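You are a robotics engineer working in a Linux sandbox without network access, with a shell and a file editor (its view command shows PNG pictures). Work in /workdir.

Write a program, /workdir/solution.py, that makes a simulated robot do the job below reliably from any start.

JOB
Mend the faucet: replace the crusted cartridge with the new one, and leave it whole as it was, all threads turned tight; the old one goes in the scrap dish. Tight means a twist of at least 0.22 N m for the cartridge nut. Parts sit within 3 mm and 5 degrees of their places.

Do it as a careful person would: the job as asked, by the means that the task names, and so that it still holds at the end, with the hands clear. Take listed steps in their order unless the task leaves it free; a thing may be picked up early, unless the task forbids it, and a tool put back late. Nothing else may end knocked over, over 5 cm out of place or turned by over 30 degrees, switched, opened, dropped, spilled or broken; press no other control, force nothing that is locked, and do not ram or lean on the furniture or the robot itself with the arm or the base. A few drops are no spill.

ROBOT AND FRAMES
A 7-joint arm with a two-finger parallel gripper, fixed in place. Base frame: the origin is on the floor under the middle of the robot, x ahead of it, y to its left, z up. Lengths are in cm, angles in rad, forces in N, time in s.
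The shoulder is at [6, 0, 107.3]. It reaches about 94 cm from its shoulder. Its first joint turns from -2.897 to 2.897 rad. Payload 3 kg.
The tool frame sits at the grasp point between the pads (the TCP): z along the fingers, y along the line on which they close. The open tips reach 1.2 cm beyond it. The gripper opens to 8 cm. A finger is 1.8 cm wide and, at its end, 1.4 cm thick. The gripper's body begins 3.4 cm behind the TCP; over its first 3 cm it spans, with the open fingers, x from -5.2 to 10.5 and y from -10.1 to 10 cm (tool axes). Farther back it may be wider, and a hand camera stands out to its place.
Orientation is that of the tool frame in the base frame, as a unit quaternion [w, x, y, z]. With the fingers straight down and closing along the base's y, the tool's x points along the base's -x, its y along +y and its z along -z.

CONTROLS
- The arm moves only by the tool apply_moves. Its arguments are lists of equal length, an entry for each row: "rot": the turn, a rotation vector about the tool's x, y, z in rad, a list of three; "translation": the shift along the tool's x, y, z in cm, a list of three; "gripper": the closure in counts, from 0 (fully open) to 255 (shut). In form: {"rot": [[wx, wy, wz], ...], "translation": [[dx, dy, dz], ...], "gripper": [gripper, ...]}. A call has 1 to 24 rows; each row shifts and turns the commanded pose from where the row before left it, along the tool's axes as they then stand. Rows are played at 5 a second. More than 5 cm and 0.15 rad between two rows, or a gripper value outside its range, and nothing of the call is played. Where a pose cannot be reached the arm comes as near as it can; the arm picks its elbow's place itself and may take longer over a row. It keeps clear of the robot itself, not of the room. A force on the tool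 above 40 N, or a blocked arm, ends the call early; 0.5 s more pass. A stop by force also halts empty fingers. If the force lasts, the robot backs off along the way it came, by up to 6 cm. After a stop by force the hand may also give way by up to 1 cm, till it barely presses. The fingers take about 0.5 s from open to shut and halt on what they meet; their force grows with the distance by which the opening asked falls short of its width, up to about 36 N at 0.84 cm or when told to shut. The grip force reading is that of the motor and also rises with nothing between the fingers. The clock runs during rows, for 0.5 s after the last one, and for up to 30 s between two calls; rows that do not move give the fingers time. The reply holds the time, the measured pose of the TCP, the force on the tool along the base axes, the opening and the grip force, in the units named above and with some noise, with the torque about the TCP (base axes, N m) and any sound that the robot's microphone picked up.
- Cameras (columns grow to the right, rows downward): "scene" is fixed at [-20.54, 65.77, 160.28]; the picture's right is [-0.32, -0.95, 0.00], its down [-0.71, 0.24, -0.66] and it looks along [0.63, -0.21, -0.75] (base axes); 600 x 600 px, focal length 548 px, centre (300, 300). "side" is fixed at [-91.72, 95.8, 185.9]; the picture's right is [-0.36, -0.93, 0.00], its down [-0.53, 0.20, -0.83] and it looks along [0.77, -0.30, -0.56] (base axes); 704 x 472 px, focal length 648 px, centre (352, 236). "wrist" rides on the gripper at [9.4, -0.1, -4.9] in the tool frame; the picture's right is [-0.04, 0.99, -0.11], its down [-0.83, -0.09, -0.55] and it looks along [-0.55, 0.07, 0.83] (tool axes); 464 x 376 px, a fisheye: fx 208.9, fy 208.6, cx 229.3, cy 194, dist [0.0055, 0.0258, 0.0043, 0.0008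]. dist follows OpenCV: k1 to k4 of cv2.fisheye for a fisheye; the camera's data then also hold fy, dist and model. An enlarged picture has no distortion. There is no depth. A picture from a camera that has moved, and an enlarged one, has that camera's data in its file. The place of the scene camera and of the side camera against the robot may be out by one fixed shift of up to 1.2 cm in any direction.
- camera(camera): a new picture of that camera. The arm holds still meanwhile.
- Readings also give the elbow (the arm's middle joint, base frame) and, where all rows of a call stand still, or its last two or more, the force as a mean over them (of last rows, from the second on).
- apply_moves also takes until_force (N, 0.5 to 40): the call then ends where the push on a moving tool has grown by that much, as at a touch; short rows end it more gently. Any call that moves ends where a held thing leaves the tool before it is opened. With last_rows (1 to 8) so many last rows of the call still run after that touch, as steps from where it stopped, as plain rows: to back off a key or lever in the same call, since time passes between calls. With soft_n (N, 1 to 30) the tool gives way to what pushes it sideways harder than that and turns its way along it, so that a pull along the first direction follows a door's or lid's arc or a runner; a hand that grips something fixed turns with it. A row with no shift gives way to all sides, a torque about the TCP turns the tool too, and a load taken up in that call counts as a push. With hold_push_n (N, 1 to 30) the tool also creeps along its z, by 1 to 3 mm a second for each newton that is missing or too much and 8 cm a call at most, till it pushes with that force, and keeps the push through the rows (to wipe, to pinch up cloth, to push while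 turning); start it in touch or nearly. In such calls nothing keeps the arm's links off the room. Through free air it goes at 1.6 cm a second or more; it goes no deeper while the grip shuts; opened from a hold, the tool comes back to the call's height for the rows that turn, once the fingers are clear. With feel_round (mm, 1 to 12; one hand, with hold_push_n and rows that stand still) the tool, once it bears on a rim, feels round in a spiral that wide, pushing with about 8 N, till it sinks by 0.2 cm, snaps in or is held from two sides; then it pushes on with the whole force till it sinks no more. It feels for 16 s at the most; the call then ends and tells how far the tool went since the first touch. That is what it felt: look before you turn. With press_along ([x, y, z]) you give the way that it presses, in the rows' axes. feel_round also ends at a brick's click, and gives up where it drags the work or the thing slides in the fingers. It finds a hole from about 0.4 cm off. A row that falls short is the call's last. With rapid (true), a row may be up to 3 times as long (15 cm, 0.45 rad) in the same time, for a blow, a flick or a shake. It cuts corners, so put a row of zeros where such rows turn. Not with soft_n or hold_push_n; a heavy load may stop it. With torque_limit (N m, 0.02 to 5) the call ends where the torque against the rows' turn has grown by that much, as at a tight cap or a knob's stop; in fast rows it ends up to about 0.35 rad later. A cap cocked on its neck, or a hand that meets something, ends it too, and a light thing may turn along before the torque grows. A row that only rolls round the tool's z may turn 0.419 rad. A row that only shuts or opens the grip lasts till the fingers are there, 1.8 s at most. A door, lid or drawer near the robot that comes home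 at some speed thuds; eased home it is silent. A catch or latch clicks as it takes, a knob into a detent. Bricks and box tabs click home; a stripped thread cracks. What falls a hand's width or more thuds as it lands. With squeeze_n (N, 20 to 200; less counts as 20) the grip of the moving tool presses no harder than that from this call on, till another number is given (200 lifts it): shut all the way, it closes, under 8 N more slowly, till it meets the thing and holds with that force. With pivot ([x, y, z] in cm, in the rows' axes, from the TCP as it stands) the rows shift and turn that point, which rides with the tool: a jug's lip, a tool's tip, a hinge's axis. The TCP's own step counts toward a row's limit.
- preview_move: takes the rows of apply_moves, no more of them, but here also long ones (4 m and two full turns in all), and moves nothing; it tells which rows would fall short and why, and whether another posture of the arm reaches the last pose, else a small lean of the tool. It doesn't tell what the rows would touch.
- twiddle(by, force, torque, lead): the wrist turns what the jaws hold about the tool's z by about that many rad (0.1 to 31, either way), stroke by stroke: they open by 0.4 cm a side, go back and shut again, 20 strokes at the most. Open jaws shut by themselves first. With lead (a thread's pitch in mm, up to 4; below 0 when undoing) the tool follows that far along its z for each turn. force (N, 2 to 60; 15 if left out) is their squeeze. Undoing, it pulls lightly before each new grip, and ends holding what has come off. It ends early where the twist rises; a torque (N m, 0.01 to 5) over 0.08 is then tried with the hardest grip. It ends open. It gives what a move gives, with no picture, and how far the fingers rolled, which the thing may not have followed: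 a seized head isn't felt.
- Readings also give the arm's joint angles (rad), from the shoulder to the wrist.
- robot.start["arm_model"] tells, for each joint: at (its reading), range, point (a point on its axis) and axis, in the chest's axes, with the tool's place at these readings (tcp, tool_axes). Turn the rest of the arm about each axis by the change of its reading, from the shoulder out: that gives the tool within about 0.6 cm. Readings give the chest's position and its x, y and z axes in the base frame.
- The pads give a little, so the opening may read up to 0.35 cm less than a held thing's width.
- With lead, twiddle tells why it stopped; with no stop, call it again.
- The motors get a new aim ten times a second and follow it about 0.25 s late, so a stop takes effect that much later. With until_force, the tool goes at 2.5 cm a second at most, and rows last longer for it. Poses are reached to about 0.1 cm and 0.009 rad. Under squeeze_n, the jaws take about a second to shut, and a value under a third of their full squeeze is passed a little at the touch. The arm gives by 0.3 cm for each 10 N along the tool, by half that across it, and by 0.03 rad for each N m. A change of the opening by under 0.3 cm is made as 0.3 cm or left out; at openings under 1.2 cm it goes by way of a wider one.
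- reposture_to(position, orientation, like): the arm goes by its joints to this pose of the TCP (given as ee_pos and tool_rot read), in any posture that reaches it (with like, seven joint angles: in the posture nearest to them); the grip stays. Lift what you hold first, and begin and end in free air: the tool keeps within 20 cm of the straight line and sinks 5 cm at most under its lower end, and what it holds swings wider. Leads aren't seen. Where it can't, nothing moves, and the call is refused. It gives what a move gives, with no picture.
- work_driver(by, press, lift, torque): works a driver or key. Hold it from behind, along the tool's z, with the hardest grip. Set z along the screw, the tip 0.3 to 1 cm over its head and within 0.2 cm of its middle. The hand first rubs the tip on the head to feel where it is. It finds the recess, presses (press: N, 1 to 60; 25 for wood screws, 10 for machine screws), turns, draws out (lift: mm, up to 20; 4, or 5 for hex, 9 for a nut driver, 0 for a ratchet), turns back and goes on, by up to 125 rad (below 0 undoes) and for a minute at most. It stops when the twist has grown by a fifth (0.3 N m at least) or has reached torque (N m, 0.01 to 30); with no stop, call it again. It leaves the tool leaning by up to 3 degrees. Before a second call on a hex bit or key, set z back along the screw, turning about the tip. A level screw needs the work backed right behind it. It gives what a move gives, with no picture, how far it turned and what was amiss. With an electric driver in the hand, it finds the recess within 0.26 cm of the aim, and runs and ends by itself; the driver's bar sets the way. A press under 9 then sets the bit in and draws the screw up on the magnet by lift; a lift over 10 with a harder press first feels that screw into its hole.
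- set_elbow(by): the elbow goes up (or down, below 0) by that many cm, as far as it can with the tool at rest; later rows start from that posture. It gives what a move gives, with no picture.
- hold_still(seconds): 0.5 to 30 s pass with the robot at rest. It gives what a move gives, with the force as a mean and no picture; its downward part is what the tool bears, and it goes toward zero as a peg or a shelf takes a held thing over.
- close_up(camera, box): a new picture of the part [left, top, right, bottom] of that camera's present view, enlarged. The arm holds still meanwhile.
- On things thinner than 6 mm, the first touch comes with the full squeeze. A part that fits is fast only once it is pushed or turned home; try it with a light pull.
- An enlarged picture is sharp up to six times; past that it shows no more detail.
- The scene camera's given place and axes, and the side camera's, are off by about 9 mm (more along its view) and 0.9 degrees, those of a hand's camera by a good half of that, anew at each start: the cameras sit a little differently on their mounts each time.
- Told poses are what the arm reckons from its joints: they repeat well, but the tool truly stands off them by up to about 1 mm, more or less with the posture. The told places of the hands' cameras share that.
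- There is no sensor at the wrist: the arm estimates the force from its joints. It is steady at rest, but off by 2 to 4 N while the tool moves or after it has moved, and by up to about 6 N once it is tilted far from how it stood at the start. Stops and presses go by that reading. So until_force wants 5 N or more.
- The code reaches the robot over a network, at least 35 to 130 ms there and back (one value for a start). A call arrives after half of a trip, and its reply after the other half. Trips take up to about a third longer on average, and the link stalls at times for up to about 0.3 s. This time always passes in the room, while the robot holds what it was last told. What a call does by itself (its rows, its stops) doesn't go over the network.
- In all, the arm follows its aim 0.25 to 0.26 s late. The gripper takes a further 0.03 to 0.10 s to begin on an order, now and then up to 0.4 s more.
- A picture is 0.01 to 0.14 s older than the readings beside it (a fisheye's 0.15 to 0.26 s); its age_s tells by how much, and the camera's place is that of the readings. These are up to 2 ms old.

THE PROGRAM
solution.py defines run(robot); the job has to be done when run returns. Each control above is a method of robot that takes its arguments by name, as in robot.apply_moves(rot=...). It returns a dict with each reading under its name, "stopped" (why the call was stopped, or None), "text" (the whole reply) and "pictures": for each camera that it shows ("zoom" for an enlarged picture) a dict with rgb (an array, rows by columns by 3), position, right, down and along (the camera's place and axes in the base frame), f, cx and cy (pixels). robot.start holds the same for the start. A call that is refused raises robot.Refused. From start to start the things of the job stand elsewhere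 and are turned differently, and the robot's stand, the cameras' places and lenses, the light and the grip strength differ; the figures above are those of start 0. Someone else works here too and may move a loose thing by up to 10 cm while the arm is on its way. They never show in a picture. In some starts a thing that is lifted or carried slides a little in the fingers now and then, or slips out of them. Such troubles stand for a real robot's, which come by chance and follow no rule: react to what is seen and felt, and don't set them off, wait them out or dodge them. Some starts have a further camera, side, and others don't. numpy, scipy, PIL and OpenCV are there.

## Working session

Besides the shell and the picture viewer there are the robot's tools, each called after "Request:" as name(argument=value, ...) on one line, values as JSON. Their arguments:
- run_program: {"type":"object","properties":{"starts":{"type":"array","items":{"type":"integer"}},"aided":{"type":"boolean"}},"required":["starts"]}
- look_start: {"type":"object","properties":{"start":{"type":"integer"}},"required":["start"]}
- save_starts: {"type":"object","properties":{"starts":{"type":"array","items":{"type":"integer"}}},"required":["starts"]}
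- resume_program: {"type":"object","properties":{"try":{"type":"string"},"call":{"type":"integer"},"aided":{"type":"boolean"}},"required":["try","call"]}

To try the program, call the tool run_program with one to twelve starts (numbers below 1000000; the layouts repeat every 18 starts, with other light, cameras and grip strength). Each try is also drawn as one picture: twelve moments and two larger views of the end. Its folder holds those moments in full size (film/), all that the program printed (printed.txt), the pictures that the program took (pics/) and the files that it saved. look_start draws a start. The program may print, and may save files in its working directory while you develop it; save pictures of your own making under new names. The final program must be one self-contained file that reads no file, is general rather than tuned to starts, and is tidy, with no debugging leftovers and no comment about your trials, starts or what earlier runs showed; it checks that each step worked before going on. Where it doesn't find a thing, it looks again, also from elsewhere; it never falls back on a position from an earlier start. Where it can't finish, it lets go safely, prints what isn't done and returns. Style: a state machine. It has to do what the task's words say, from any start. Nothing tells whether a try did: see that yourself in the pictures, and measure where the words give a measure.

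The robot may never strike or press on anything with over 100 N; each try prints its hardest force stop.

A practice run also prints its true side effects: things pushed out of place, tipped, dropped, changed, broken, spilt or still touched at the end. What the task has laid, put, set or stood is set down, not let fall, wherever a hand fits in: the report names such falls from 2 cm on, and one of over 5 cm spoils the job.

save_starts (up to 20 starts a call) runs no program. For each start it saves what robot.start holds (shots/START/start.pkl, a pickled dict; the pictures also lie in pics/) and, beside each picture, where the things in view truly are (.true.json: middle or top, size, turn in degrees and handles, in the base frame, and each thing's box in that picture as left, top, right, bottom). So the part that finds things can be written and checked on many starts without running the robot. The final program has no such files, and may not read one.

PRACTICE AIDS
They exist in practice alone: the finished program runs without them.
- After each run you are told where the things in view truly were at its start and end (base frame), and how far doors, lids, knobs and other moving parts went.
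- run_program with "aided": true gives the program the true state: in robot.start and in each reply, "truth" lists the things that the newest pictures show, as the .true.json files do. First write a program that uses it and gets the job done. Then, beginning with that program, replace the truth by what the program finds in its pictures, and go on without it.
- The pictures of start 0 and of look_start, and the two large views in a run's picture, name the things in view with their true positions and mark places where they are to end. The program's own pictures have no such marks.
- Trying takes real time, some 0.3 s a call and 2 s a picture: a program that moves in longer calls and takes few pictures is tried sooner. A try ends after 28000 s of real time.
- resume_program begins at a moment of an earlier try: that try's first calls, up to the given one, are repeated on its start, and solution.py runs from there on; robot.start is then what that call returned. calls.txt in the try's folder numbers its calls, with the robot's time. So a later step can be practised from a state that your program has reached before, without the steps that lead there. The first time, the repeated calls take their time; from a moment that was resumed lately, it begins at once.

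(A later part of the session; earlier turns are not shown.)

```bash
cd /workdir && cat src/g_job.py
```

```text
# ----------------------------------------------------------------- the job

SQUEEZE = 28            # N
LIGHT_SQUEEZE = 20      # N
TOUCH = 6               # N
LIGHT_PULL = 7          # N
THREAD_PITCH = 1.5      # mm
NUT_TORQUE = 0.38       # N m
ASKEW = 0.06            # rad by which a fitted part may be turned
ATTEMPTS = 12           # grasps, and setbacks, allowed for one step
DETOURS = 4             # times that further steps may be put in


class State(Enum):
    SURVEY = auto()
    MEASURE = auto()
    NEXT_STEP = auto()
    SEEK = auto()
    APPROACH = auto()
    MAKE_ROOM = auto()
    DRAG = auto()
    GRIP = auto()
    UNSCREW = auto()
    LIFT = auto()
    PARK = auto()
    SCRAP = auto()
    INSERT = auto()
    PRESS = auto()
    TIGHTEN = auto()
    RELEASE = auto()
    VERIFY = auto()
    CHECK_STEM = auto()
    WITHDRAW = auto()
    GIVE_UP = auto()
    END = auto()


# What follows on the states that are not tried again after a setback.
NOT_REPEATED = {State.CHECK_STEM: State.NEXT_STEP, State.GIVE_UP: State.WITHDRAW,
                State.WITHDRAW: State.END}


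class Goal(Enum):
    BENCH = "set aside"
    DISH = "put in the scrap dish"
    SEAT = "fitted"


class Job:
    """The state machine. Each state is a method of the same name that returns the next state."""

    def __init__(self, robot):
        self.robot, self.arm = robot, Arm(robot)
        self.bench = None
        self.overview = []      # wide pictures of the bench
        self.steps = None       # what is still to do, as (part, goal)
        self.in_hand = None     # the held part's frame, seen from the tool
        self.hold = None        # where on the part the fingers close
        self.tried = []         # the grasps used in this step
        self.secured = False    # whether the hand has set, pushed or turned the part home
        self.clings = False     # whether it has to be stripped off a finger, on its seat
        self.setbacks = 0       # in this step
        self.detours = 0        # how often further steps had to be put in

    def run(self):
        state = State.SURVEY
        while state is not State.END:
            try:
                state = getattr(self, state.name.lower())()
            except (Trouble, self.robot.Refused) as trouble:
                state = self.recover(state, trouble)

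    def recover(self, state, trouble):
        print(f"{state.name.lower()} ({self.part.name if self.steps else 'faucet'}): {trouble}")
        self.setbacks += 1
        if state in NOT_REPEATED:
            return NOT_REPEATED[state]
        if isinstance(trouble, Dropped):
            self.part.frame = self.arm.frame @ self.in_hand
        if self.setbacks > ATTEMPTS:
            return State.GIVE_UP
        if not self.steps:
            return State.SURVEY
        return State.LIFT if self.arm.holding else State.SEEK

    @property
    def part(self):
        return self.steps[0][0]

    @property
    def goal(self):
        return self.steps[0][1]

    @property
    def width(self):
        return self.hold.width * self.part.size

    # Moving about

    def travel(self, goal):
        """Go up as far as need be, across, and gently down to the goal."""
        arm, held = self.arm, self.part if self.arm.holding else None
        if np.allclose(arm.aim, goal, atol=0.002):
            return
        load = Shape(1.0).add(fingers(arm.gap))
        if held:
            load.add(held.shape, self.in_hand)
        way = self.bench.route(arm.aim, goal, load, held)
        arm.move(way[0], 1.5 if held else 3.0)
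        arm.raise_elbow()
        arm.follow(way[1:])
        arm.settle(way[-1], tolerance=0.15)
        if way[-1][2, 3] > goal[2, 3] + 8:
            arm.move(raised(goal, 6), 2.0)
        arm.move(goal, 0.6, until_force=10)
        if held:
            held.frame = arm.frame @ self.in_hand

    def above(self, tool, part, margin=1.0):
        """The tool's pose, raised until the fingertips are clear of the part's top."""
        tips = placed(tool, fingers(WIDEST_GAP).skin)[:, 2].min()
        return raised(tool, max(0.0, part.skin[:, 2].max() + margin - tips))

    def views_from(self, lookouts, points=None):
        views = []
        for lookout in lookouts:
            self.travel(lookout)
            views.append(self.arm.wide_view() if points is None else self.arm.close_view(points))
        return views

    def reach_round(self, tool):
        """Bring the open fingers to this pose; returns whether they touch something there."""
        self.tried.append(tool)
        touches = self.arm.feel(tool, 0.4, 8)
        if touches and np.linalg.norm((self.arm.frame - tool)[:3, 3]) > 0.5:
            raise Trouble("the fingers met something on their way round it")
        return touches

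    def pinch(self):
        """Close the fingers on the part, and check by their gap that they have it."""
        arm = self.arm
        arm.open(self.width + 0.45, gently=True)
        arm.shut(SQUEEZE + 2 * min(len(self.tried) - 1, 3))
        if abs(arm.gap - self.width) > 0.55:
            raise Trouble("the fingers didn't close on it")
        arm.holding = True

    # Looking

    def look_down_on(self, place, roll):
        """Three wide pictures from side by side, high above this place."""
        arm, views = self.arm, []
        outward = unit((place - arm.shoulder) * [1, 1, 0])
        reach = flat_distance(place, arm.shoulder)
        middle = place + 40 * UP + (np.clip(reach - 4, 38, 64) - reach) * outward
        arm.rise_to(middle[2])
        for side in (-15, 0, 15):
            arm.move(arm.tool(middle + side * np.cross(UP, outward), roll - arm.mid_roll), 4.0)
            views.append(arm.wide_view())
        return views

    def sweeps(self, place):
        """Wide pictures of the bench: round this place, then toward either end."""
        bench = self.bench
        yield self.views_from(bench.lookouts(place, 26, 3))
        for aside in placed(bench.body.frame, np.array([(-25, 0, 2), (25, 0, 2)])):
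            yield self.views_from(bench.lookouts(aside, 32, 2))

    def locate_dish(self, views):
        """Find the dish in these pictures, and failing that from elsewhere."""
        bench = self.bench
        if not any(bench.spot_dish(v) for v in chain([views], self.sweeps(bench.body.place))):
            raise Trouble("the scrap dish is not to be seen")

    def is_bare(self, points):
        """Whether the bench is free under and round these points, as far as can be seen."""
        view = self.arm.wide_view()
        cells = disc(self.bench.below(points.mean(0)), 10, 0.7)
        cells = cells[flat_distance(cells[:, None], points).min(1) < 2]
        bare, inside = view.sample(view.colours["bench"], cells)
        return (~bare & inside & view.open_to(cells, self.bench.things(), 0.6)).mean() < 0.08

    def confirm(self, part):
        """Check that the part is where it is thought to be, and correct small errors."""
        arm, others = self.arm, self.bench.things(but=part)
        if arm.foreseen(arm.frame).open_to(part.skin, others).mean() < 0.3:
            return
        views = [arm.close_view(part.skin)]
        turn = 0 if part.kind.is_round else 0.05
        spread = (*(PLAY_IN_SEAT if part.on_axis else PLAY_ON_TOP), turn)
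        seen, frame = search(part.shape, part.frame[None].repeat(4, 0), views, spread, 0.25, others)
        if seen < (SURE if part.on_axis else LIKELY):
            raise Trouble("it is not where it was")
        part.frame = frame

    def inspect_grip(self):
        """See how the part sits in the fingers, in which it may have slid."""
        part, tool = self.part, self.arm.frame
        part.frame = tool @ self.in_hand
        views = [self.arm.close_view(part.skin, margin=25)]
        turn = 0 if part.kind.is_round or self.hold.flats else 0.05
        guesses = part.frame[None].repeat(16, 0)
        kept = search(part.shape, guesses[:4], views, (0.2, 0.2, 0, 0, 0, turn), 0.25)
        slid = search(part.shape, guesses, views, (0.4, 0.4, 0.6, 0.12, 0.12, 2 * turn), 0.4)
        seen, part.frame = slid if slid[0] > kept[0] + 0.04 else kept
        if seen > SURE:
            self.in_hand = inverse(tool) @ part.frame
        return seen > SURE

    def on_a_finger(self):
        """Whether the part has gone along with one of the opened fingers."""
        part, arm = self.part, self.arm
        sides = pose(np.outer((-0.5, 0.5), (0, arm.gap - self.width, 0)))
        guesses = (arm.frame @ sides @ self.in_hand).repeat(8, 0)
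        views = [arm.close_view(placed(guesses, part.shape.skin).reshape(-1, 3))]
        return search(part.shape, guesses, views, (0.3,) * 3 + (0.06,) * 3, 0.3)[0] > SURE

    def study(self, place):
        """Look at a place from several sides; returns the belief in the part, and its frame."""
        part, bench = self.part, self.bench
        near_faucet = flat_distance(place, bench.body.place) < 20
        lookouts = bench.lookouts(place, max(11, near_faucet * (bench.height + 20 - place[2])), 3)
        if len(lookouts) < 2:
            return 0.0, None
        reach = np.linalg.norm(part.shape.skin - part.centre, axis=1).max() + 1.5
        views = self.views_from(lookouts, place + np.vstack([np.eye(3), -np.eye(3)]) * reach)
        return find_part(part, views, place, bench.height, bench.things())

    def hiding_places(self, last):
        """Where to look for the part, the likeliest places first."""
        bench = self.bench
        yield last
        for count, views in enumerate(self.sweeps(last)):
            bench.spot_dish(views)
            yield from bench.strays(views, "blue" if self.part is bench.new else "odd")
            if count == 0:
                top = self.clear_height() + (0.5 if self.part.kind is CARTRIDGE_KIND else -1.5)
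                yield np.array([*bench.body.place[:2], top])
                yield bench.dish.place + 2 * UP
                corners = np.array([(x, y, 2.3) for x in (4, -4) for y in (-4, 4)])
                yield from placed(bench.body.frame, corners)

    # States

    def survey(self):
        """Find the faucet with a fixed camera, then look at the bench from high above it."""
        arm, again = self.arm, self.setbacks
        arm.rise_to(arm.home[2, 3])
        arm.move(arm.home)
        cameras = [name for name in ("scene", "side") if name in self.robot.start["pictures"]]
        camera = cameras[again % len(cameras)]
        view = View(self.robot.camera(camera=camera)["pictures"][camera])
        places = np.vstack([disc((*arm.shoulder[:2], h), 90, 1.2) for h in BENCH_HEIGHTS])
        seen, faucet = find_faucet([view], places, 2.0)
        for _ in range(2):
            self.overview = self.look_down_on(faucet[:3, 3], roll=0.6 * math.sin(2 * again))
            near = np.vstack([disc(faucet[:3, 3] + h * UP, 8, 1.0) for h in range(-6, 7, 2)])
            seen, faucet = find_faucet(self.overview, near, 1.0)
            if seen > LIKELY:
                break
            seen, faucet = 0.0, find_faucet(self.overview, places, 2.0)[1]
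        if seen < LIKELY:
            raise Trouble("it is not to be seen")
        self.bench = Bench(arm, faucet, USUAL_SIZE)
        if not self.bench.spot_leaflet(self.overview) and again < 2:
            raise Trouble("its leaflet, which the arm must avoid, is not to be seen")
        return State.MEASURE

    def measure(self):
        """Fit the faucet's place and size, and the hand camera's seat, from all round."""
        arm, bench = self.arm, self.bench
        top = raised(bench.body.frame, 12)[:3, 3]
        lookouts = []
        for roll, lean, away in ((2.3, 0, 20), (1.15, -0.3, 5), (0, 0.35, 16), (-1.15, -0.2, 12),
                                 (-2.3, 0, 4)):
            upright = arm.tool(top, roll)
            options = (upright @ pose(turn=(0, lean * share, 0)) @ pose(-(away + more) * UP)
                       for more in (0, 4, 8, 14) for share in (1, 0.5, 0))
            lookouts += [next((f for f in options
                               if arm.reaches(f, spare=1) and bench.arm_room(f) > 4), None)]
        extent = placed(bench.body.frame, np.vstack([disc(0 * UP, 7, 3.5), disc(13 * UP, 3, 3)]))
        views = self.views_from([f for f in lookouts if f is not None], extent)
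        faucet, size = measure_faucet(views + self.overview, bench.body.frame, arm.mount)
        if len(views) < 3 or score(FAUCET.scaled(size), faucet, views) < (LIKELY + SURE) / 2:
            arm.mount.error = pose()
            raise Trouble("its pictures don't agree")
        bench.set_faucet(faucet, size)
        bench.spot_leaflet(self.overview)
        self.locate_dish(self.overview)
        bench.map_top(self.overview)
        for place in bench.strays(self.overview, "blue")[:1]:
            bench.new.frame = pose(bench.below(place))
        covers = [bench.lever, bench.shroud, bench.nut]
        self.steps = ([(part, Goal.BENCH) for part in covers] + [(bench.old, Goal.DISH)]
                      + [(part, Goal.SEAT) for part in [bench.new, *covers[::-1]]])
        return State.NEXT_STEP

    def next_step(self):
        self.in_hand, self.tried, self.secured, self.setbacks = None, [], False, 0
        if not self.steps:
            print("The faucet is mended.")
            return State.WITHDRAW
        roughly_known = self.part is self.bench.new and not self.part.on_axis
        return State.SEEK if roughly_known else State.APPROACH

    def seek(self):
        """Find a part whose place is not known well."""
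        part, bench, arm = self.part, self.bench, self.arm
        last = bench.below(bench.body.place if part.frame is None else part.middle) + 2 * UP
        if arm.gap > 0.3:
            arm.open(gap_for(arm.gap), gently=True)
        arm.back_off(5)
        if self.in_hand is not None and arm.gap > 0.3 and self.on_a_finger():
            self.pinch()
            self.clings = True
            raise Trouble("it clings to a finger")
        arm.rise_to(bench.height + 26)
        arm.open()
        part.frame, best = None, (0.0, None)
        for count, place in enumerate(self.hiding_places(last)):
            best = max(best, self.study(place), key=first)
            if best[0] > max(0.5, 0.62 - 0.04 * count):
                part.frame = best[1]
                return State.VERIFY
        print(f"The {part.name} is nowhere to be seen.")
        return State.GIVE_UP

    def approach(self):
        """Bring the open fingers round the part, looking on the way that it is still there."""
        part, arm = self.part, self.arm
        if len(self.tried) >= ATTEMPTS:
            return State.GIVE_UP
        self.in_hand, self.secured = None, False
        grasp, self.hold = self.bench.choose_grasp(part, self.goal is Goal.SEAT, self.tried)
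        if grasp is None:
            return State.MAKE_ROOM
        self.travel(self.above(part.frame @ grasp, part))
        self.confirm(part)
        arm.open(gap_for(self.width))
        arm.settle(self.above(part.frame @ grasp, part), tolerance=0.15)
        touches = self.reach_round(part.frame @ grasp)
        if not part.on_axis:
            self.confirm(part)
        if not touches:
            arm.settle(part.frame @ grasp, tolerance=0.07)
        return State.GRIP

    def make_room(self):
        """If another loose part lies in the fingers' way, that one is set aside first."""
        neighbour = self.bench.neighbour(self.part)
        if neighbour is None or self.detours >= DETOURS:
            return State.DRAG
        self.detours += 1
        self.steps.insert(0, (neighbour, Goal.BENCH))
        return State.NEXT_STEP

    def drag(self):
        """Catch the part any way and slide it out to where it can be grasped."""
        part, arm = self.part, self.arm
        start, end = self.bench.choose_drag(part)
        self.travel(start @ pose(-RUN_UP * UP))
        self.reach_round(start)
        arm.open(part.width_in(start) + 0.45, gently=True)
        arm.shut(LIGHT_SQUEEZE)
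        arm.feel(raised(end, 0.1), 0.5, 10)
        part.frame = arm.frame @ inverse(start) @ part.frame
        return State.SEEK

    def grip(self):
        part, arm = self.part, self.arm
        self.clings = False
        self.pinch()
        self.in_hand = inverse(arm.frame) @ part.frame
        return State.UNSCREW if part is self.bench.nut and part.on_axis else State.LIFT

    def unscrew(self):
        """Turn the nut off its thread, trying between whiles with a light pull if it is free."""
        arm, effort = self.arm, {"force": 30}
        start = arm.frame[:3, 3]
        self.in_hand[:2, 3] = 0
        for _ in range(4):
            if arm.twiddle(by=-28, lead=-THREAD_PITCH, **effort):
                effort = {"force": 50, "torque": 1.0}
            if arm.holding:
                return State.LIFT
            tool = arm.frame
            tool[:3, 3] = start + min(tool[2, 3] - start[2], self.part.kind.rest) * UP
            arm.settle(tool)
            self.pinch()
            if not arm.feel(raised(tool, 1.2), 0.15, LIGHT_PULL):
                return State.LIFT
            arm.open(gap_for(self.width))
            arm.settle(tool)
        raise Trouble("it doesn't come off its thread")

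    def lift(self):
        """Draw the part straight up, see how it is held, and decide where it goes."""
        part, arm = self.part, self.arm
        part.frame = arm.frame @ self.in_hand
        on_faucet = flat_distance(part.middle, self.bench.body.place) < 3.5
        clear = self.clear_height() if on_faucet else self.bench.height + 2
        top = arm.aim[2, 3] + clear - part.skin[:, 2].min()
        if on_faucet:
            arm.rise_to(min(top, arm.aim[2, 3] + 1.6), 0.15)
        arm.rise_to(top, 0.6)
        if (self.goal is Goal.SEAT or self.clings) and self.seat_pose() is not None:
            return State.INSERT
        self.inspect_grip()
        return State.SCRAP if self.goal is Goal.DISH else State.PARK

    def clear_height(self):
        """The height at which the held part's foot is clear of the faucet."""
        bench = self.bench
        return 1 + max(t.skin[:, 2].max() for t in bench.things(but=self.part)
                       if flat_distance(t.place, bench.body.place) < 1)

    def seat_pose(self):
        """The tool's pose with the held part in its seat; None if this grip won't do."""
        part, arm, bench = self.part, self.arm, self.bench
        tools = part.seat @ headings(36 if part.kind.is_round else 1) @ inverse(self.in_hand)
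        tools = tools[arm.reaches(tools) & (tools[:, 2, 2] < -math.cos(0.15))]
        if part is bench.nut:
            tools = sorted(tools, key=lambda tool: abs(arm.roll(tool) - 0.5))
        return next((tool for tool in tools if bench.arm_room(tool, but=part) > 0
                     and bench.room(fingers(arm.gap), tool, but=part) > 0), None)

    def set_down(self, tool):
        """Lower the part until it bears on something."""
        self.arm.move(raised(tool, 2), 0.6, until_force=8)
        if not self.arm.feel(raised(tool, -1.0), 0.15, TOUCH):
            raise Trouble("it met nothing to stand on")
        if self.arm.frame[2, 3] > tool[2, 3] + 1.2:
            raise Trouble("it met something on the way down")
        self.part.frame = raised(self.arm.frame, tool[2, 3] - self.arm.frame[2, 3]) @ self.in_hand

    def park(self):
        """Stand the part on a free spot of the bench."""
        part, bench = self.part, self.bench
        tool = bench.choose_set_down(part, self.in_hand, bench.free_spots(part), berth=6)
        if tool is None:
            raise Trouble("there is no room to set it down")
        footprint = placed(tool @ self.in_hand, part.shape.skin)
        bench.shunned.append(footprint.mean(0))
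        self.travel(raised(tool, 8))
        if not self.is_bare(footprint):
            raise Trouble("something lies where it was to stand")
        self.set_down(tool)
        bench.shunned.pop()
        return State.RELEASE

    def scrap(self):
        """Stand the part in the dish, having looked that the dish is still there."""
        part, bench = self.part, self.bench
        floor = bench.dish.place + DISH_FLOOR * UP
        tool = bench.choose_set_down(part, self.in_hand, [floor], berth=0)
        if tool is None:
            return State.PARK
        self.travel(raised(tool, 6))
        self.locate_dish([self.arm.wide_view()])
        if flat_distance(bench.dish.place, floor) > 1:
            raise Trouble("the dish has moved")
        self.travel(raised(tool, 6))
        self.set_down(tool)
        self.secured = True
        return State.RELEASE

    def insert(self):
        """Lower the part onto its seat, feeling round for the way in if it catches."""
        part, arm = self.part, self.arm
        self.travel(raised(self.seat_pose(), self.clear_height() - part.seat[2, 3]))
        tool = self.seat_pose() if self.inspect_grip() else None
        if tool is None:
            return State.PARK
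        arm.settle(raised(tool, self.clear_height() - part.seat[2, 3]), tolerance=0.06)
        mouth = raised(tool, part.kind.entry * part.size + 0.4)
        if not arm.feel(mouth, 0.4, TOUCH):
            arm.settle(mouth)
            arm.feel(raised(tool, -0.6), 0.15, TOUCH)
        for _ in range(2):
            if arm.frame[2, 3] - tool[2, 3] > part.kind.rest + 0.2:
                arm.play([arm.aim] * 4, hold_push_n=12, feel_round=4)
        if arm.frame[2, 3] - tool[2, 3] > part.kind.rest + 0.2:
            raise Trouble("it doesn't go down to its seat")
        part.frame = part.seat
        if self.goal is not Goal.SEAT:
            return State.RELEASE
        return State.TIGHTEN if part is self.bench.nut else State.PRESS

    def press(self):
        """Push the part home. The shroud and the lever snap on; the cartridge just bottoms."""
        part, arm = self.part, self.arm
        arm.sounds = ""
        for force in (27,) if part is self.bench.new else (20, 29, 36):
            bottomed = arm.feel(raised(arm.aim, -0.6 - 0.045 * force), 0.1, force)
            self.secured = bottomed if part is self.bench.new else "snap" in arm.sounds
            if self.secured:
                break
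        return State.RELEASE

    def tighten(self):
        """Run the nut down its thread. One that binds within the first turn is cocked."""
        turned = 0.0
        for _ in range(3):
            stop = self.arm.twiddle(by=24, force=30, lead=THREAD_PITCH, torque=NUT_TORQUE)
            turned += self.arm.reading.get("fingers rolled") or 0.0
            if stop:
                break
        self.secured = "rose to the torque" in stop and turned > 2 * math.pi
        return State.RELEASE

    def release(self):
        part, arm = self.part, self.arm
        self.clings = False
        arm.open(gap_for(self.width), gently=True)
        arm.back_off(3)
        arm.move(self.above(arm.aim, part, margin=2.5), 1.0)
        arm.open(gently=True)
        self.confirm(part)
        return State.VERIFY if tilt(part.frame) < 0.1 else State.SEEK

    def verify(self):
        """Go on if the part is where this step wants it; else take it up again."""
        part, bench = self.part, self.bench
        if self.goal is Goal.SEAT:
            done = self.secured and part.on_axis and part.over_seat < 0.25 and part.askew < ASKEW
        elif self.goal is Goal.DISH:
            done = bench.in_dish(part) and (self.secured or self.setbacks > 2)
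        else:
            done = (tilt(part.frame) < 0.2 and part.place[2] < bench.height + 0.5
                    and bench.room(part.shape, part.frame, but=part, with_top=False) > 2)
        if not done:
            return State.APPROACH
        print(f"The {part.name} is {self.goal.value}.")
        clamped = self.steps.pop(0) == (bench.nut, Goal.SEAT)
        return State.CHECK_STEM if clamped else State.NEXT_STEP

    def check_stem(self):
        """The nut may have dragged the cartridge round. If so, both are fitted again."""
        bench, new = self.bench, self.bench.new
        stem = raised(new.seat, new.kind.holds[0].height * new.size)[:3, 3]
        views = [self.arm.close_view(new.skin)]
        views += self.views_from(bench.lookouts(stem, 6, 2), new.skin)
        guesses = new.seat @ pose(turn=np.outer(np.linspace(-0.16, 0.16, 9), UP))
        seen, new.frame = search(new.shape, guesses, views, (*PLAY_IN_SEAT, 0.3), 0.08,
                                 bench.things(but=new), final=0.025)
        if seen > SURE and new.askew > ASKEW and self.detours < DETOURS:
            print("The new cartridge has turned under the nut.")
            self.detours += 1
            self.steps[:0] = [(bench.nut, Goal.BENCH), (new, Goal.SEAT), (bench.nut, Goal.SEAT)]
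        return State.NEXT_STEP

    def give_up(self):
        """Say what is left, and set down what is held."""
        for part, goal in self.steps or ():
            print(f"Not done: the {part.name} is not {goal.value}.")
        if not self.steps:
            print("Not done: the faucet was not found, and nothing has been touched.")
        if self.arm.holding:
            self.park()
        return State.WITHDRAW

    def withdraw(self):
        """Take the hand away; it opens only once what it holds bears on something."""
        arm, bench = self.arm, self.bench
        if arm.holding:
            arm.feel(at_height(arm.aim, bench.height), 0.3, TOUCH)
        arm.open(gently=True)
        if bench:
            arm.back_off(3)
            arm.rise_to(bench.height + 28)
        return State.END


def run(robot):
    Job(robot).run()
```

```bash
cd /workdir && cat src/f_bench.py
```

```text
# ------------------------------------------------- the bench, and planning

MAX_LEAN = 0.98        # of the tool, from straight down
RIGHTS_ITSELF = 0.55   # the tilt from which a part that is let go still settles upright
HANDY_REACH = 58       # level distance from the shoulder at which the arm works best
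CARRY_HEIGHT = 7       # over the bench, which clears any loose thing
RUN_UP = 6             # length of the straight way by which the fingers come round a part


class Part(Thing):
    """A part of the faucet, wherever it is at present."""

    def __init__(self, name, kind, faucet, size):
        super().__init__(name, kind.shape.scaled(size), raised(faucet, kind.seat * size))
        self.kind, self.size, self.seat = kind, size, self.frame

    @property
    def centre(self):
        """The middle of its main body, in its own frame."""
        return self.shape.solids[0].frame[:3, 3]

    @property
    def middle(self):
        return placed(self.frame, self.centre[None])[0]

    @property
    def over_seat(self):
        return self.place[2] - self.seat[2, 3]

    @property
    def on_axis(self):
        """Whether it stands upright in its seat or in the way down to it."""
        return bool(self.frame is not None and flat_distance(self.place, self.seat[:3, 3]) < 0.2
                    and tilt(self.frame) < 0.07 and -0.5 < self.over_seat < self.kind.entry + 0.5)

    @property
    def askew(self):
        """How far it is turned from the way that it should point in its seat."""
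        return 0.0 if self.kind.is_round else abs(heading(inverse(self.seat) @ self.frame))

    def width_in(self, tool):
        """How wide it is along the line on which the fingers close."""
        return round(np.ptp(self.skin @ tool[:3, 1]), 1)


class Bench:
    """Where everything is, and where the hand has room."""

    def __init__(self, arm, faucet, size):
        self.arm = arm
        self.dish, self.leaflet = Thing("scrap dish", DISH), Thing("leaflet", LEAFLET)
        self.set_faucet(faucet, size)
        line = np.arange(-60.0, 61.0)
        self.cells = np.dstack(np.meshgrid(line, line, [0.0], indexing="ij")) + faucet[:3, 3]
        self.inland = np.zeros(self.cells.shape[:2])
        self.shunned = []       # spots where a part couldn't be set down

    def set_faucet(self, faucet, size):
        self.height, self.size = faucet[2, 3], size
        self.body = Thing("faucet body", BODY.scaled(size), faucet)
        self.lever = Part("lever", LEVER_KIND, faucet, size)
        self.shroud = Part("shroud", SHROUD_KIND, faucet, size)
        self.nut = Part("cartridge nut", NUT_KIND, faucet, size)
        self.old = Part("crusted cartridge", CARTRIDGE_KIND, faucet, size)
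        self.new = Part("new cartridge", CARTRIDGE_KIND, faucet, size)
        self.new.frame = None

    def things(self, but=None):
        every = (self.body, self.lever, self.shroud, self.nut, self.old, self.new,
                 self.dish, self.leaflet)
        return [t for t in every if t is not but and t.frame is not None]

    def below(self, place):
        return np.array([place[0], place[1], self.height])

    def in_dish(self, part):
        offset = placed(inverse(self.dish.frame), part.middle[None])[0]
        return (np.abs(offset) < DISH_ROOM).all()

    def map_top(self, views):
        """Note, for each cell of the bench top, how far it is from the bench's edge."""
        cells = self.cells.reshape(-1, 3)
        votes = np.zeros(len(cells))
        for view in views:
            bare, inside = view.sample(view.colours["bench"], cells)
            votes += np.where(bare, 1, -1) * inside * view.open_to(cells, self.things(), 0.5)
        top = (votes > 0).reshape(self.inland.shape)
        labels, _ = ndimage.label(ndimage.binary_opening(top, iterations=2))
        largest = np.argwhere(labels == np.bincount(labels[labels > 0]).argmax())
        outline = cv2.convexHull(largest[:, ::-1].astype(np.int32))
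        top = cv2.fillConvexPoly(np.zeros(top.shape, np.uint8), outline, 1)
        self.inland = ndimage.distance_transform_edt(top)

    def from_edge(self, points):
        index = (points - self.cells[0, 0])[:, :2]
        return ndimage.map_coordinates(self.inland, index.T, order=1)

    def unhandy(self, places):
        """How far these places lie outside the ring in which the arm works best."""
        return np.maximum(0, np.abs(flat_distance(places, self.arm.shoulder) - HANDY_REACH) - 12)

    def spot_dish(self, views):
        """Take the dish's place from these pictures; returns whether they show it."""
        seen, frame = find_dish(views, self.body.place, self.things(but=self.dish))
        if seen > LIKELY:
            self.dish.frame = frame
        return seen > LIKELY

    def spot_leaflet(self, views):
        seen, frame = find_leaflet(views, self.body.place, self.things(but=self.leaflet))
        if seen > LIKELY:
            self.leaflet.frame = frame
        return seen > LIKELY

    def strays(self, views, colour):
        """The places where these pictures show something on the bench that isn't known."""
        cells = self.cells.reshape(-1, 3) + 2 * UP
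        odd, seen = np.zeros(len(cells)), np.zeros(len(cells))
        for view in views:
            behind = cells + (cells - view.eye) * 2 / (view.eye[2] - cells[:, 2:])
            shows, usable = view.sample(view.colours[colour], cells)
            if colour == "blue":
                usable &= view.open_to(cells, self.things(), 0.2)
            else:
                usable &= view.open_to(behind, self.things(), 1.0) & (self.from_edge(behind) > 2)
            odd, seen = odd + (shows & usable), seen + usable
        share = (odd / (seen + 0.5)).reshape(self.inland.shape) * (self.inland > 0)
        share = ndimage.gaussian_filter(share, 1.2)
        peaks = (share == ndimage.maximum_filter(share, 7)) & (share > 0.15)
        return list(cells[peaks.ravel()][np.argsort(-share[peaks])[:3]])

    # Clearance

    def room(self, shape, frames, but=None, with_top=True):
        """How near this shape, in any of these frames, comes to the things or the bench top."""
        points = placed(frames, shape.skin).reshape(-1, 3)
        least = points[:, 2].min() - self.height if with_top else np.inf
        for thing in self.things(but):
            near = thing.distance(points).min()
            if near < least + 2:
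                theirs = placed(inverse(frames), thing.skin).reshape(-1, 3)
                least = min(least, near, shape.distance(theirs).min())
        return least

    def arm_room(self, frame, but=None, with_top=True):
        return min(self.room(HAND, frame, but, with_top),
                   self.room(self.arm.forearm(frame), pose(), but) - 0.5)

    def clear_level(self, frame, floor, load, but):
        """The least height, from floor up, at which the tool has room in this place."""
        floor = max(floor, frame[2, 3] - placed(frame, load.skin)[:, 2].min()
                    + self.height + CARRY_HEIGHT)
        for height in floor + np.arange(0, 44, 2):
            tool = at_height(frame, height)
            if min(self.room(load, tool, but), self.arm_room(tool, but)) > 2:
                break
        return height

    def route(self, start, goal, load, held):
        """The way from over one pose to over another. A part is carried no higher than need be."""
        ends = start[2, 3], goal[2, 3]
        frames = [start, *self.arm.path(start, at_height(goal, ends[0]), 2.0 if held else 3.0)]
        floor = self.height if held else max(ends)
        needed = np.array([self.clear_level(frame, floor, load, held) for frame in frames])
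        needed[[0, -1]] = np.maximum(needed[[0, -1]], ends)
        rows = np.arange(len(frames))
        heights = (needed - 1.5 * np.maximum(np.abs(rows - rows[:, None]) - 1, 0)).max(1)
        return [at_height(frame, height) for frame, height in zip(frames, heights)]

    def neighbour(self, part):
        """Another part that lies on the bench right beside this one, if there is one."""
        loose = [t for t in self.things(but=part) if isinstance(t, Part) and not t.on_axis
                 and not self.in_dish(t)]
        return next((t for t in loose if t.distance(part.skin).min() < 3), None)

    def fits_round(self, tool, gap, side=UP):
        """Whether the hand, this far open, can come from that side to this pose round a part."""
        way_in = pose(np.outer(np.linspace(0, RUN_UP, 4), side)) @ tool
        return (self.room(fingers(gap), way_in) > 0.1
                and all(self.arm_room(frame) > 0.1 for frame in way_in))

    # Choices

    def lookouts(self, target, height, count):
        """Poses from which the hand camera sees this place, from well-spread sides."""
        points = target + np.vstack([np.eye(3), -np.eye(3)[:2]]) * 1.5
        options = []
        for lift in (0, 5, 10, 18):
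            for place in disc(target + (height + lift) * UP, 18, 6):
                for roll in np.linspace(-2.4, 2.4, 9):
                    frame = self.arm.tool(place, roll)
                    view = self.arm.foreseen(frame)
                    sight = unit(target - view.eye)
                    aside = math.acos(min(sight @ view.frame[:3, 2], 1))
                    if aside < 0.55 and self.arm.reaches(frame, spare=2):
                        cost = aside + 0.03 * lift + 0.02 * flat_distance(place, target)
                        options.append([cost + 0.05 * abs(roll), frame, view, sight])
        chosen = []
        while options and len(chosen) < count:
            options.sort(key=first)
            _, frame, view, sight = options.pop(0)
            if (view.open_to(points, self.things(), -0.5).mean() > 0.3
                    and min(self.arm_room(frame), self.room(fingers(WIDEST_GAP), frame)) > 3):
                chosen.append(frame)
                for option in options:
                    option[0] += 2 * max(0.0, 1 - np.linalg.norm(option[3] - sight))
        return sorted(chosen, key=self.arm.roll, reverse=bool(self.arm.roll(self.arm.aim) > 0))

    def choose_grasp(self, part, for_seat, tried=()):
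        """The best reachable and clear grasp: the tool's pose on the part, and the hold."""
        options = []
        for hold in part.kind.holds:
            turns, leans = (np.radians(v).ravel()
                            for v in np.meshgrid(hold.turns, np.arange(-175, 180, 5)))
            grasps = (pose(hold.height * part.size * UP, np.outer(turns, UP)) @ DOWN
                      @ pose(turn=np.outer(leans, [0, 1, 0])))
            tools = part.frame @ grasps
            slant = np.arccos(np.clip(-tools[:, 2, 2], -1, 1))
            left_over = np.abs(leans - np.clip(leans, -0.4, MAX_LEAN))
            cost = (hold.cost + 3 * np.abs(leans) + 8 * left_over + slant
                    + 3 * np.abs(tools[:, 2, 1]) + 0.3 * np.abs(self.arm.roll(tools) - 0.5)
                    + 2 * np.maximum(0, 2 - self.arm.slack(tools)))
            if for_seat and part is not self.nut:
                cost += 4 * ~self.arm.reaches(part.seat @ grasps)
            for other in tried:
                cost += 1.5 * (np.abs(tools - other)[:, :3, :3].max((1, 2)) < 0.3)
            usable = np.flatnonzero((slant < MAX_LEAN) & self.arm.reaches(tools)
                                    & ((leans == 0) | (not part.on_axis)))
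            options += [(cost[i], grasps[i], hold) for i in usable]
        best = (np.inf, None, None)
        for cost, grasp, hold in sorted(options, key=first):
            if cost >= best[0]:
                break
            tool = part.frame @ grasp
            if self.fits_round(tool, gap_for(hold.width * part.size)):
                crowding = max(0.0, 2 - self.arm_room(tool, but=part))
                best = min(best, (cost + crowding, grasp, hold), key=first)
        return best[1:]

    def choose_drag(self, part):
        """For a part that can't be grasped well: where to catch it, and where to drag it."""
        arm = self.arm
        turns = [DOWN @ pose(turn=(0, lean, 0)) for lean in np.linspace(-0.4, MAX_LEAN, 8)]
        places = [place + height * UP for height in (0, 0.5, 1)
                  for place in (part.middle, (part.skin.min(0) + part.skin.max(0)) / 2)]
        tools = spread_over(places, (headings(36)[:, None] @ turns).reshape(-1, 4, 4))
        tools = np.vstack([tools, tools @ pose(-0.7 * UP)])
        tools = sorted(tools[arm.reaches(tools)], key=part.width_in)
        tool = next((t for t in tools if self.fits_round(t, WIDEST_GAP, -t[:3, 2])), None)
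        if tool is None:
            raise Trouble("there is no room to grasp it")
        load = Shape(1.0).add(fingers(part.width_in(tool)))
        load.add(part.shape, inverse(tool) @ part.frame)
        options = []
        for angle in np.arange(24) * math.pi / 12:
            way = pose(np.outer((2, 4, 6, 8), level(angle))) @ tool
            for count, frame in enumerate(way):
                room = min(self.room(load, frame, part, with_top=False),
                           self.arm_room(frame, part, with_top=False))
                place = frame[:3, 3]
                if room < 0.05 or not arm.reaches(frame) or self.from_edge(place[None])[0] < 5:
                    break
                options.append((self.unhandy(place) - 3 * min(room, 3) - count, frame))
        if not options:
            raise Trouble("there is no room to move it")
        return tool, min(options, key=first)[1]

    def stances(self, part, in_hand):
        """Tool poses that put the held part down on the origin: upright, or else on its side."""
        swing = turn_between(in_hand[:3, 2], -UP)
        load = np.vstack([placed(in_hand, part.shape.skin), fingers(self.arm.gap).skin])
        tilts = sorted(np.linspace(0, math.pi, 33),
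                       key=lambda t: t if t < RIGHTS_ITSELF else 1 + abs(t - math.pi / 2))
        for lean in np.linalg.norm(swing) - tilts:
            tool = DOWN @ pose(turn=lean * unit(swing))
            middle = placed(tool @ in_hand, part.centre[None])[0]
            tool[:3, 3] = -middle[0], -middle[1], -placed(tool, load)[:, 2].min()
            if abs(lean) < MAX_LEAN and placed(tool, HAND.skin)[:, 2].min() > 0.5:
                yield tool

    def can_right(self, frames):
        """Whether a part that lies on its side like this can be grasped so as to stand it up."""
        toward_top = np.outer(np.arctan2(frames[:, 1, 2], frames[:, 0, 2]), UP)
        tools = pose(frames[:, :3, 3], toward_top) @ DOWN @ pose(turn=(0, 0.6, 0))
        return self.arm.reaches(tools, spare=2) & (np.abs(self.arm.roll(tools)) < 2.2)

    def choose_set_down(self, part, in_hand, spots, berth):
        """A reachable pose, if any, that puts the part on one of these spots, best first."""
        best = (np.inf, None)
        for stance in self.stances(part, in_hand):
            for rank, spot in enumerate(spots):
                tools = pose(spot) @ headings(18) @ stance
                tools = tools[self.arm.reaches(tools, spare=1)]
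                costs = 0.02 * rank + 0.3 * np.abs(self.arm.roll(tools))
                if tilt(stance @ in_hand) > RIGHTS_ITSELF and len(tools):
                    costs += 5 * ~self.can_right(tools @ in_hand)
                for cost, tool in sorted(zip(costs, tools), key=first):
                    if cost < best[0]:
                        cost += self.crowding(part, tool @ in_hand, tool, berth)
                        best = min(best, (cost, tool), key=first)
            if best[1] is not None:
                break
        return best[1]

    def crowding(self, part, frame, tool, berth):
        """How much room is lacking round the hand and round the part that it sets down."""
        spare = self.arm_room(tool, but=part, with_top=False)
        clear = min(self.room(part.shape, raised(frame, 0.1), but=part, with_top=False),
                    self.from_edge(placed(frame, part.shape.skin)).min())
        if spare < 0.5 or clear < 0:
            return np.inf
        return max(0.0, 3 - spare) + max(0.0, berth - clear)

    def free_spots(self, part):
        """Places to park a part: near, handy, and away from the edge and from everything else."""
        spots = disc(self.body.place, 40, 2.5)
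        apart = np.min([t.distance(spots + h * UP) for t in self.things(but=part) for h in (1, 6)]
                       + [flat_distance(spots, place) - 3 for place in self.shunned], axis=0)
        from_edge = self.from_edge(spots)
        cost = (0.15 * flat_distance(spots, part.middle) + np.maximum(0, 11 - apart)
                + np.maximum(0, 12 - from_edge) - 0.1 * from_edge + self.unhandy(spots))
        usable = (apart > 5) & (from_edge > 5) & (self.unhandy(spots) < 6)
        return spots[usable][np.argsort(cost[usable])[:30]]
```

```bash
cd /workdir && cat src/e_arm.py src/b_shapes.py
```

```text
# --------------------------------------------------------------------- arm

UPPER_ARM, FOREARM, WRIST_LINK, HAND_LENGTH = 32.66, 39.28, 8.8, 20.7
WIDEST_GAP = 8.0
DOWN = np.diag([-1.0, 1.0, -1.0, 1.0])


def closure_for(gap):
    return max(0, round(255 * (1 - gap / WIDEST_GAP)))


def gap_for(width):
    """The gap with which the fingers go round something of this width."""
    return round(min(width + 2.4, WIDEST_GAP), 1)


class Trouble(Exception):
    """A step didn't work."""


class Dropped(Trouble):
    """The part is no longer in the fingers."""


class Arm:
    """Moves, grips and pictures, with a simple model of what the arm can reach."""

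    def __init__(self, robot):
        self.robot, self.reading = robot, robot.start
        self.aim = self.home = self.frame
        self.closure = 0
        self.holding = False
        self.sounds = ""
        model = robot.start["arm_model"]
        self.shoulder = np.add(robot.start["chest position"], model["point"][0])
        self.mid_roll, self.roll_span = np.mean(model["range"][6]), np.ptp(model["range"][6]) / 2
        self.mount = Mount()
        self.first_view = View(robot.start["pictures"]["wrist"], self.mount)
        self.camera = inverse(self.frame) @ self.first_view.told

    @property
    def frame(self):
        turn = Rotation.from_quat(np.roll(self.reading["tool_rot"], -1))
        return pose(self.reading["ee_pos"], turn.as_rotvec())

    @property
    def gap(self):
        return round(self.reading["finger_gap"], 1)

    # Reach

    def link(self, place, axis):
        """The direction of the short link between the wrist and the hand."""
        forearm = unit((place - HAND_LENGTH * axis - self.shoulder) * [1, 1, 0]) - 0.25 * UP
        return unit(forearm - (forearm * axis).sum(-1, keepdims=True) * axis)

    def wrist(self, frames):
        place, axis = frames[..., :3, 3], frames[..., :3, 2]
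        return place - HAND_LENGTH * axis - WRIST_LINK * self.link(place, axis)

    def roll(self, frames):
        """The last joint's angle, counted from the middle of its range."""
        link = self.link(frames[..., :3, 3], frames[..., :3, 2])
        x, y = ((link * frames[..., :3, i]).sum(-1) for i in (0, 1))
        return wrap(np.arctan2(y, -x) - self.mid_roll)

    def tool(self, place, roll, axis=-UP):
        x = -self.link(place, axis)
        frame = pose(place)
        frame[:3, :3] = np.column_stack([x, np.cross(axis, x), axis])
        return frame @ pose(turn=(roll + self.mid_roll) * UP)

    def slack(self, frames):
        """How much farther the arm could stretch."""
        return UPPER_ARM + FOREARM - np.linalg.norm(self.wrist(frames) - self.shoulder, axis=-1)

    def reaches(self, frames, spare=0.3):
        return ((self.slack(frames) > spare)
                & (flat_distance(self.wrist(frames), self.shoulder) > 24)
                & (np.abs(self.roll(frames)) < self.roll_span - 0.22))

    def elbow(self, frame):
        """Where the elbow is when it stands highest, as this model of the arm assumes."""
        wrist = self.wrist(frame)
        span = min(np.linalg.norm(self.shoulder - wrist), UPPER_ARM + FOREARM - 0.01)
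        back = unit(self.shoulder - wrist)
        bend = math.acos((FOREARM ** 2 + span ** 2 - UPPER_ARM ** 2) / (2 * FOREARM * span))
        way = back * math.cos(bend) + unit(UP - back[2] * back) * math.sin(bend)
        return wrist + FOREARM * way

    def forearm(self, frame):
        """The room that the wrist and the forearm take up."""
        wrist = self.wrist(frame)
        way = unit(self.elbow(frame) - wrist)
        return Shape(1.0).rod(6.0, wrist - 3 * way, wrist + 25 * way, marked=False)

    def path(self, start, goal, step=3.0, turn=0.13):
        """Poses along a straight line, rolling the way that keeps the last joint in range."""
        shift, swing = goal[:3, 3] - start[:3, 3], turn_between(start[:3, 2], goal[:3, 2])
        joint = self.reading["joint angles"][6] - self.mid_roll
        roll = joint + wrap(self.roll(start) - joint)
        rolled = self.roll(goal) - roll

        def poses(count):
            return np.array([self.tool(start[:3, 3] + t * shift, roll + t * rolled,
                                       pose(turn=t * swing)[:3, :3] @ start[:3, 2])
                             for t in np.linspace(0, 1, count + 1)])

        trial = poses(16)
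        steps = inverse(trial[:-1]) @ trial[1:]
        turning = len(steps) * Rotation.from_matrix(steps[:, :3, :3]).magnitude().max()
        return poses(math.ceil(max(1, np.linalg.norm(shift) / step, turning / turn)))[1:]

    # Motion

    def call(self, control, **arguments):
        self.reading = getattr(self.robot, control)(**arguments)
        self.sounds += str(self.reading.get("heard") or "")
        return self.reading["stopped"] or ""

    def play(self, frames, **options):
        """Run through these poses; returns why the arm stopped early, if it did."""
        for start in range(0, len(frames), 24):
            poses = np.array([self.aim, *frames[start:start + 24]])
            steps = inverse(poses[:-1]) @ poses[1:]
            stop = self.call("apply_moves", translation=steps[:, :3, 3].tolist(),
                             rot=Rotation.from_matrix(steps[:, :3, :3]).as_rotvec().tolist(),
                             gripper=[self.closure] * len(steps), **options)
            self.aim = self.frame
            if self.holding and (self.gap < 0.3 or "left the tool" in stop):
                self.holding = False
                raise Dropped("it slipped out of the fingers")
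            if stop or "hold_push_n" in options:
                return stop
            error = np.abs(self.aim - poses[-1])
            if error[:3, 3].max() > 2 or error[:3, :3].max() > 0.12:
                raise Trouble("the arm fell short")
            self.aim = poses[-1]
        return ""

    def feel(self, goal, step, force):
        """Move until the tool meets this much resistance; returns whether it did."""
        return bool(self.play(self.path(self.aim, goal, step), until_force=force))

    def follow(self, frames, **options):
        """Move through what should be free air."""
        if self.play(frames, **options):
            raise Trouble("the arm met something on its way")

    def move(self, goal, step=3.0, **options):
        if not np.allclose(self.aim, goal, atol=0.002):
            self.follow(self.path(self.aim, goal, step), **options)

    def rise_to(self, height, step=3.0):
        self.move(at_height(self.aim, max(height, self.aim[2, 3])), step)

    def back_off(self, distance):
        self.move(self.aim @ pose(-distance * UP), 0.8)

    def settle(self, goal, tolerance=0.04):
        """Take out what is left of the error between the measured pose and the goal."""
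        for _ in range(3):
            self.aim = self.frame
            error = np.abs(self.aim - goal)
            if error[:3, 3].max() <= tolerance and error[:3, :3].max() <= tolerance / 8:
                break
            self.move(goal, 0.5)

    def raise_elbow(self):
        """Bring the elbow back up if it has sagged to one side."""
        across = unit(np.cross(UP, self.wrist(self.frame) - self.shoulder))
        if abs((self.reading["elbow"] - self.shoulder) @ across) > 6:
            self.call("set_elbow", by=20)

    def shut(self, force):
        self.closure = 255
        self.play([self.aim] * 3, squeeze_n=force)

    def open(self, gap=WIDEST_GAP, gently=False):
        """Set the fingers' gap; gently, they neither fling a part nor let it tumble."""
        self.holding = False
        gap = min(gap, WIDEST_GAP)
        self.closure, change = closure_for(gap), abs(gap - self.gap)
        if change > 0.3:
            gaps = np.linspace(self.gap, gap, 1 + int(gently * change / 0.35))[1:]
            closures = [closure_for(g) for g in gaps] or [self.closure] * 2
            still = [[0, 0, 0]] * len(closures)
            if self.call("apply_moves", translation=still, rot=still, gripper=closures):
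                self.aim = self.frame

    def twiddle(self, **arguments):
        """Turn what is between the fingers, stroke by stroke; returns why that ended early."""
        if not self.holding:
            self.raise_elbow()
        axis = self.frame[:3, 3]
        stop = self.call("twiddle", **arguments)
        self.aim = self.frame
        self.holding = "still held" in stop
        self.closure = 255 if self.holding else closure_for(self.gap)
        if not self.holding and flat_distance(self.frame[:3, 3], axis) > 0.6:
            raise Trouble("the hand has wandered off the thread's axis")
        return stop

    # Pictures

    def hand(self, frame):
        return [Thing("palm", PALM, frame), Thing("fingers", fingers(self.gap), frame)]

    def foreseen(self, frame):
        """The hand camera as it would stand with the tool in this pose."""
        view = copy.copy(self.first_view)
        view.told, view.blockers = frame @ self.camera, self.hand(frame)
        return view

    def wide_view(self):
        self.call("hold_still", seconds=0.5)
        picture = self.robot.camera(camera="wrist")["pictures"]["wrist"]
        return View(picture, self.mount, self.hand(self.frame))

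    def close_view(self, points, margin=15):
        """A picture enlarged round these points."""
        self.call("hold_still", seconds=0.5)
        view = self.foreseen(self.frame)
        pixels = view.project(points)
        half = min(np.ptp(pixels, axis=0).max() / 2 + margin, 0.36 * view.size.min())
        middle = np.clip((pixels.min(0) + pixels.max(0)) / 2, half, view.size - half)
        box = [int(v) for v in (*(middle - half), *(middle + half))]
        picture = self.robot.close_up(camera="wrist", box=box)["pictures"]["zoom"]
        return View(picture, self.mount, self.hand(self.frame))


# ------------------------------------------------------------------ shapes
# Each shape stands on its origin. The spout and the lever point along x, and a cartridge's
# key along -y. The faucet and its parts share one size factor, which is measured.

USUAL_SIZE = 0.97
BOARD_TOP = 0.78
DISH_FLOOR = 0.4
DISH_ROOM = (5.0, 3.8, 3.2)     # how far from the dish's origin a thing in it has its middle
LEAFLET_LEAN = 1.09

BASE = (Shape(0.4)
        .block((0, 0, BOARD_TOP / 2), (12, 10, BOARD_TOP))
        .block((7.06, 0, 0.1), (2.1, 2.25, 0.2)).block((-7.06, 0, 0.1), (2.1, 2.25, 0.2))
        .rod(3.05, BOARD_TOP * UP, 1.32 * UP, marked=False).rim(3.05, 1.32)
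        .rod(2.56, 1.4 * UP, 5.3 * UP).rod(2.845, 5.7 * UP, 6.6 * UP)
        .rod(0.95, (2.6, 0, 3.8), (9, 0, 5.45)).rod(0.87, (9, 0, 5.45), (16, 0, 7.3))
        .rod(0.9, (17.4, 0, 4.4), (17.2, 0, 7.7), marked=False))
BODY = Shape(0.4).add(BASE).rim(2.845, 6.6).drum(2.04, 6.6, 8.06)
CARTRIDGE = (Shape(0.25).drum(1.735, 0, 3.78).rod(1.14, 3.78 * UP, 4.63 * UP).rim(1.14, 4.63)
             .block((0, 0, 5.74), (0.89, 0.89, 2.06), rounding=0.07)
             .block((0, -1.85, 2.49), (0.58, 0.42, 1.8), rounding=0.07))
NUT = Shape(0.3).drum(2.465, 0, 2.39).rim(1.22, 2.39, outward=-1).rim(2.1, 0, -1, -1)
SHROUD = (Shape(0.3, chrome=True).drum(2.845, 0, 3.58)
          .rim(1.33, 3.58, outward=-1).rim(2.65, 0, -1, -1))
LEVER = (Shape(0.3, chrome=True).drum(2.1, 0, 2.78, 0.37)
         .block((5.5, 0, 2.27), (7.9, 1.52, 0.46), rounding=0.15))
LEVER_DROOP = 0.14      # how far the lever's arm slopes down when it lies on its side
DISH = (Shape(0.5).block((0, 0, DISH_FLOOR / 2), (11, 8.4, DISH_FLOOR), marked=False)
        .block((0, 4.62, 1.37), (11, 0.25, 2.74)).block((0, -4.62, 1.37), (11, 0.25, 2.74))
        .block((6.0, 0, 1.37), (0.25, 8.2, 2.74)).block((-6.0, 0, 1.37), (0.25, 8.2, 2.74)))
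LEAFLET_FACE = pose(turn=(LEAFLET_LEAN, 0, 0)) @ pose((0, 14.8, 0))
LEAFLET = (Shape(1.0).add(Shape(1.0).block((0, 0, 0), (41.2, 29.6, 0.2)), LEAFLET_FACE)
           .block((0, 9.6, 0.1), (41.2, 19, 0.2), marked=False))


@dataclass(frozen=True)
class Hold:
    """Where a part can be pinched: how high, how wide, and at which turns about its axis."""
    height: float
    width: float
    turns: tuple = tuple(range(0, 360, 10))
    cost: float = 0.0
    flats: bool = False     # whether the pads close on flat faces, which fixes the part's turn


@dataclass(frozen=True)
class Kind:
    shape: Shape
    seat: float         # height of its foot over the bench when it is fitted
    entry: float        # how far over that it begins to fit closely
    rest: float         # how far over that it may stand until it is pushed or turned home
    is_round: bool
    holds: tuple


CARTRIDGE_KIND = Kind(CARTRIDGE, 5.61, 2.45, 0.3, False, (
    Hold(6.15, 0.89, (0, 90, 180, 270), flats=True),
    Hold(2.7, 3.47, (*range(40, 141, 10), *range(220, 321, 10)), cost=2),
    Hold(6.2, 1.1, cost=6)))
NUT_KIND = Kind(NUT, 7.32, 1.0, 0.6, True, (
    Hold(2.05, 5.05),
    Hold(1.2, 5.05, cost=2),
    Hold(0.65, 5.05, cost=5)))
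SHROUD_KIND = Kind(SHROUD, 6.61, 3.1, 0.5, True, (
    Hold(3.3, 5.69),
    Hold(1.6, 5.69, cost=2)))
LEVER_KIND = Kind(LEVER, 10.48, 1.9, 0.6, False, (
    Hold(2.2, 4.2, (0, 180)),
    Hold(2.2, 4.2, cost=1),
    Hold(0.8, 4.2, (80, 90, 100, 260, 270, 280), cost=2),
    Hold(0.35, 4.2, (80, 90, 100, 260, 270, 280), cost=4),
    Hold(0.8, 4.2, cost=8)))
FAUCET = (Shape(0.4).add(BASE).add(SHROUD, pose(SHROUD_KIND.seat * UP))
          .add(LEVER, pose(LEVER_KIND.seat * UP)))

# The hand, in the tool frame: palm, connector, camera with its stalk, and wrist.
PALM = Shape(1.0).block((0, 0, -4.9), (4.4, 20.2, 3.0)).block((0, 0, -8.4), (6.2, 20.2, 4.0))
HAND = (Shape(1.0).add(PALM).block((-4.0, 0, -8.7), (2.4, 9.0, 5.4))
        .block((10.3, 0, -6.3), (2.8, 3.0, 2.8), (0, -0.58, 0))
        .rod(0.7, (10.3, 0, -7.0), (3.0, 0, -11.5)).rod(5.5, -30 * UP, -11 * UP))


@lru_cache(maxsize=None)
def fingers(gap):
    shape = Shape(0.6)
    for side in (1, -1):
        shape.block((0, side * (gap / 2 + 0.7), 0.15), (1.8, 1.4, 2.1))
        shape.block((0, side * (gap / 2 + 1.7), -2.1), (2.0, 2.0, 2.6))
    return shape
```

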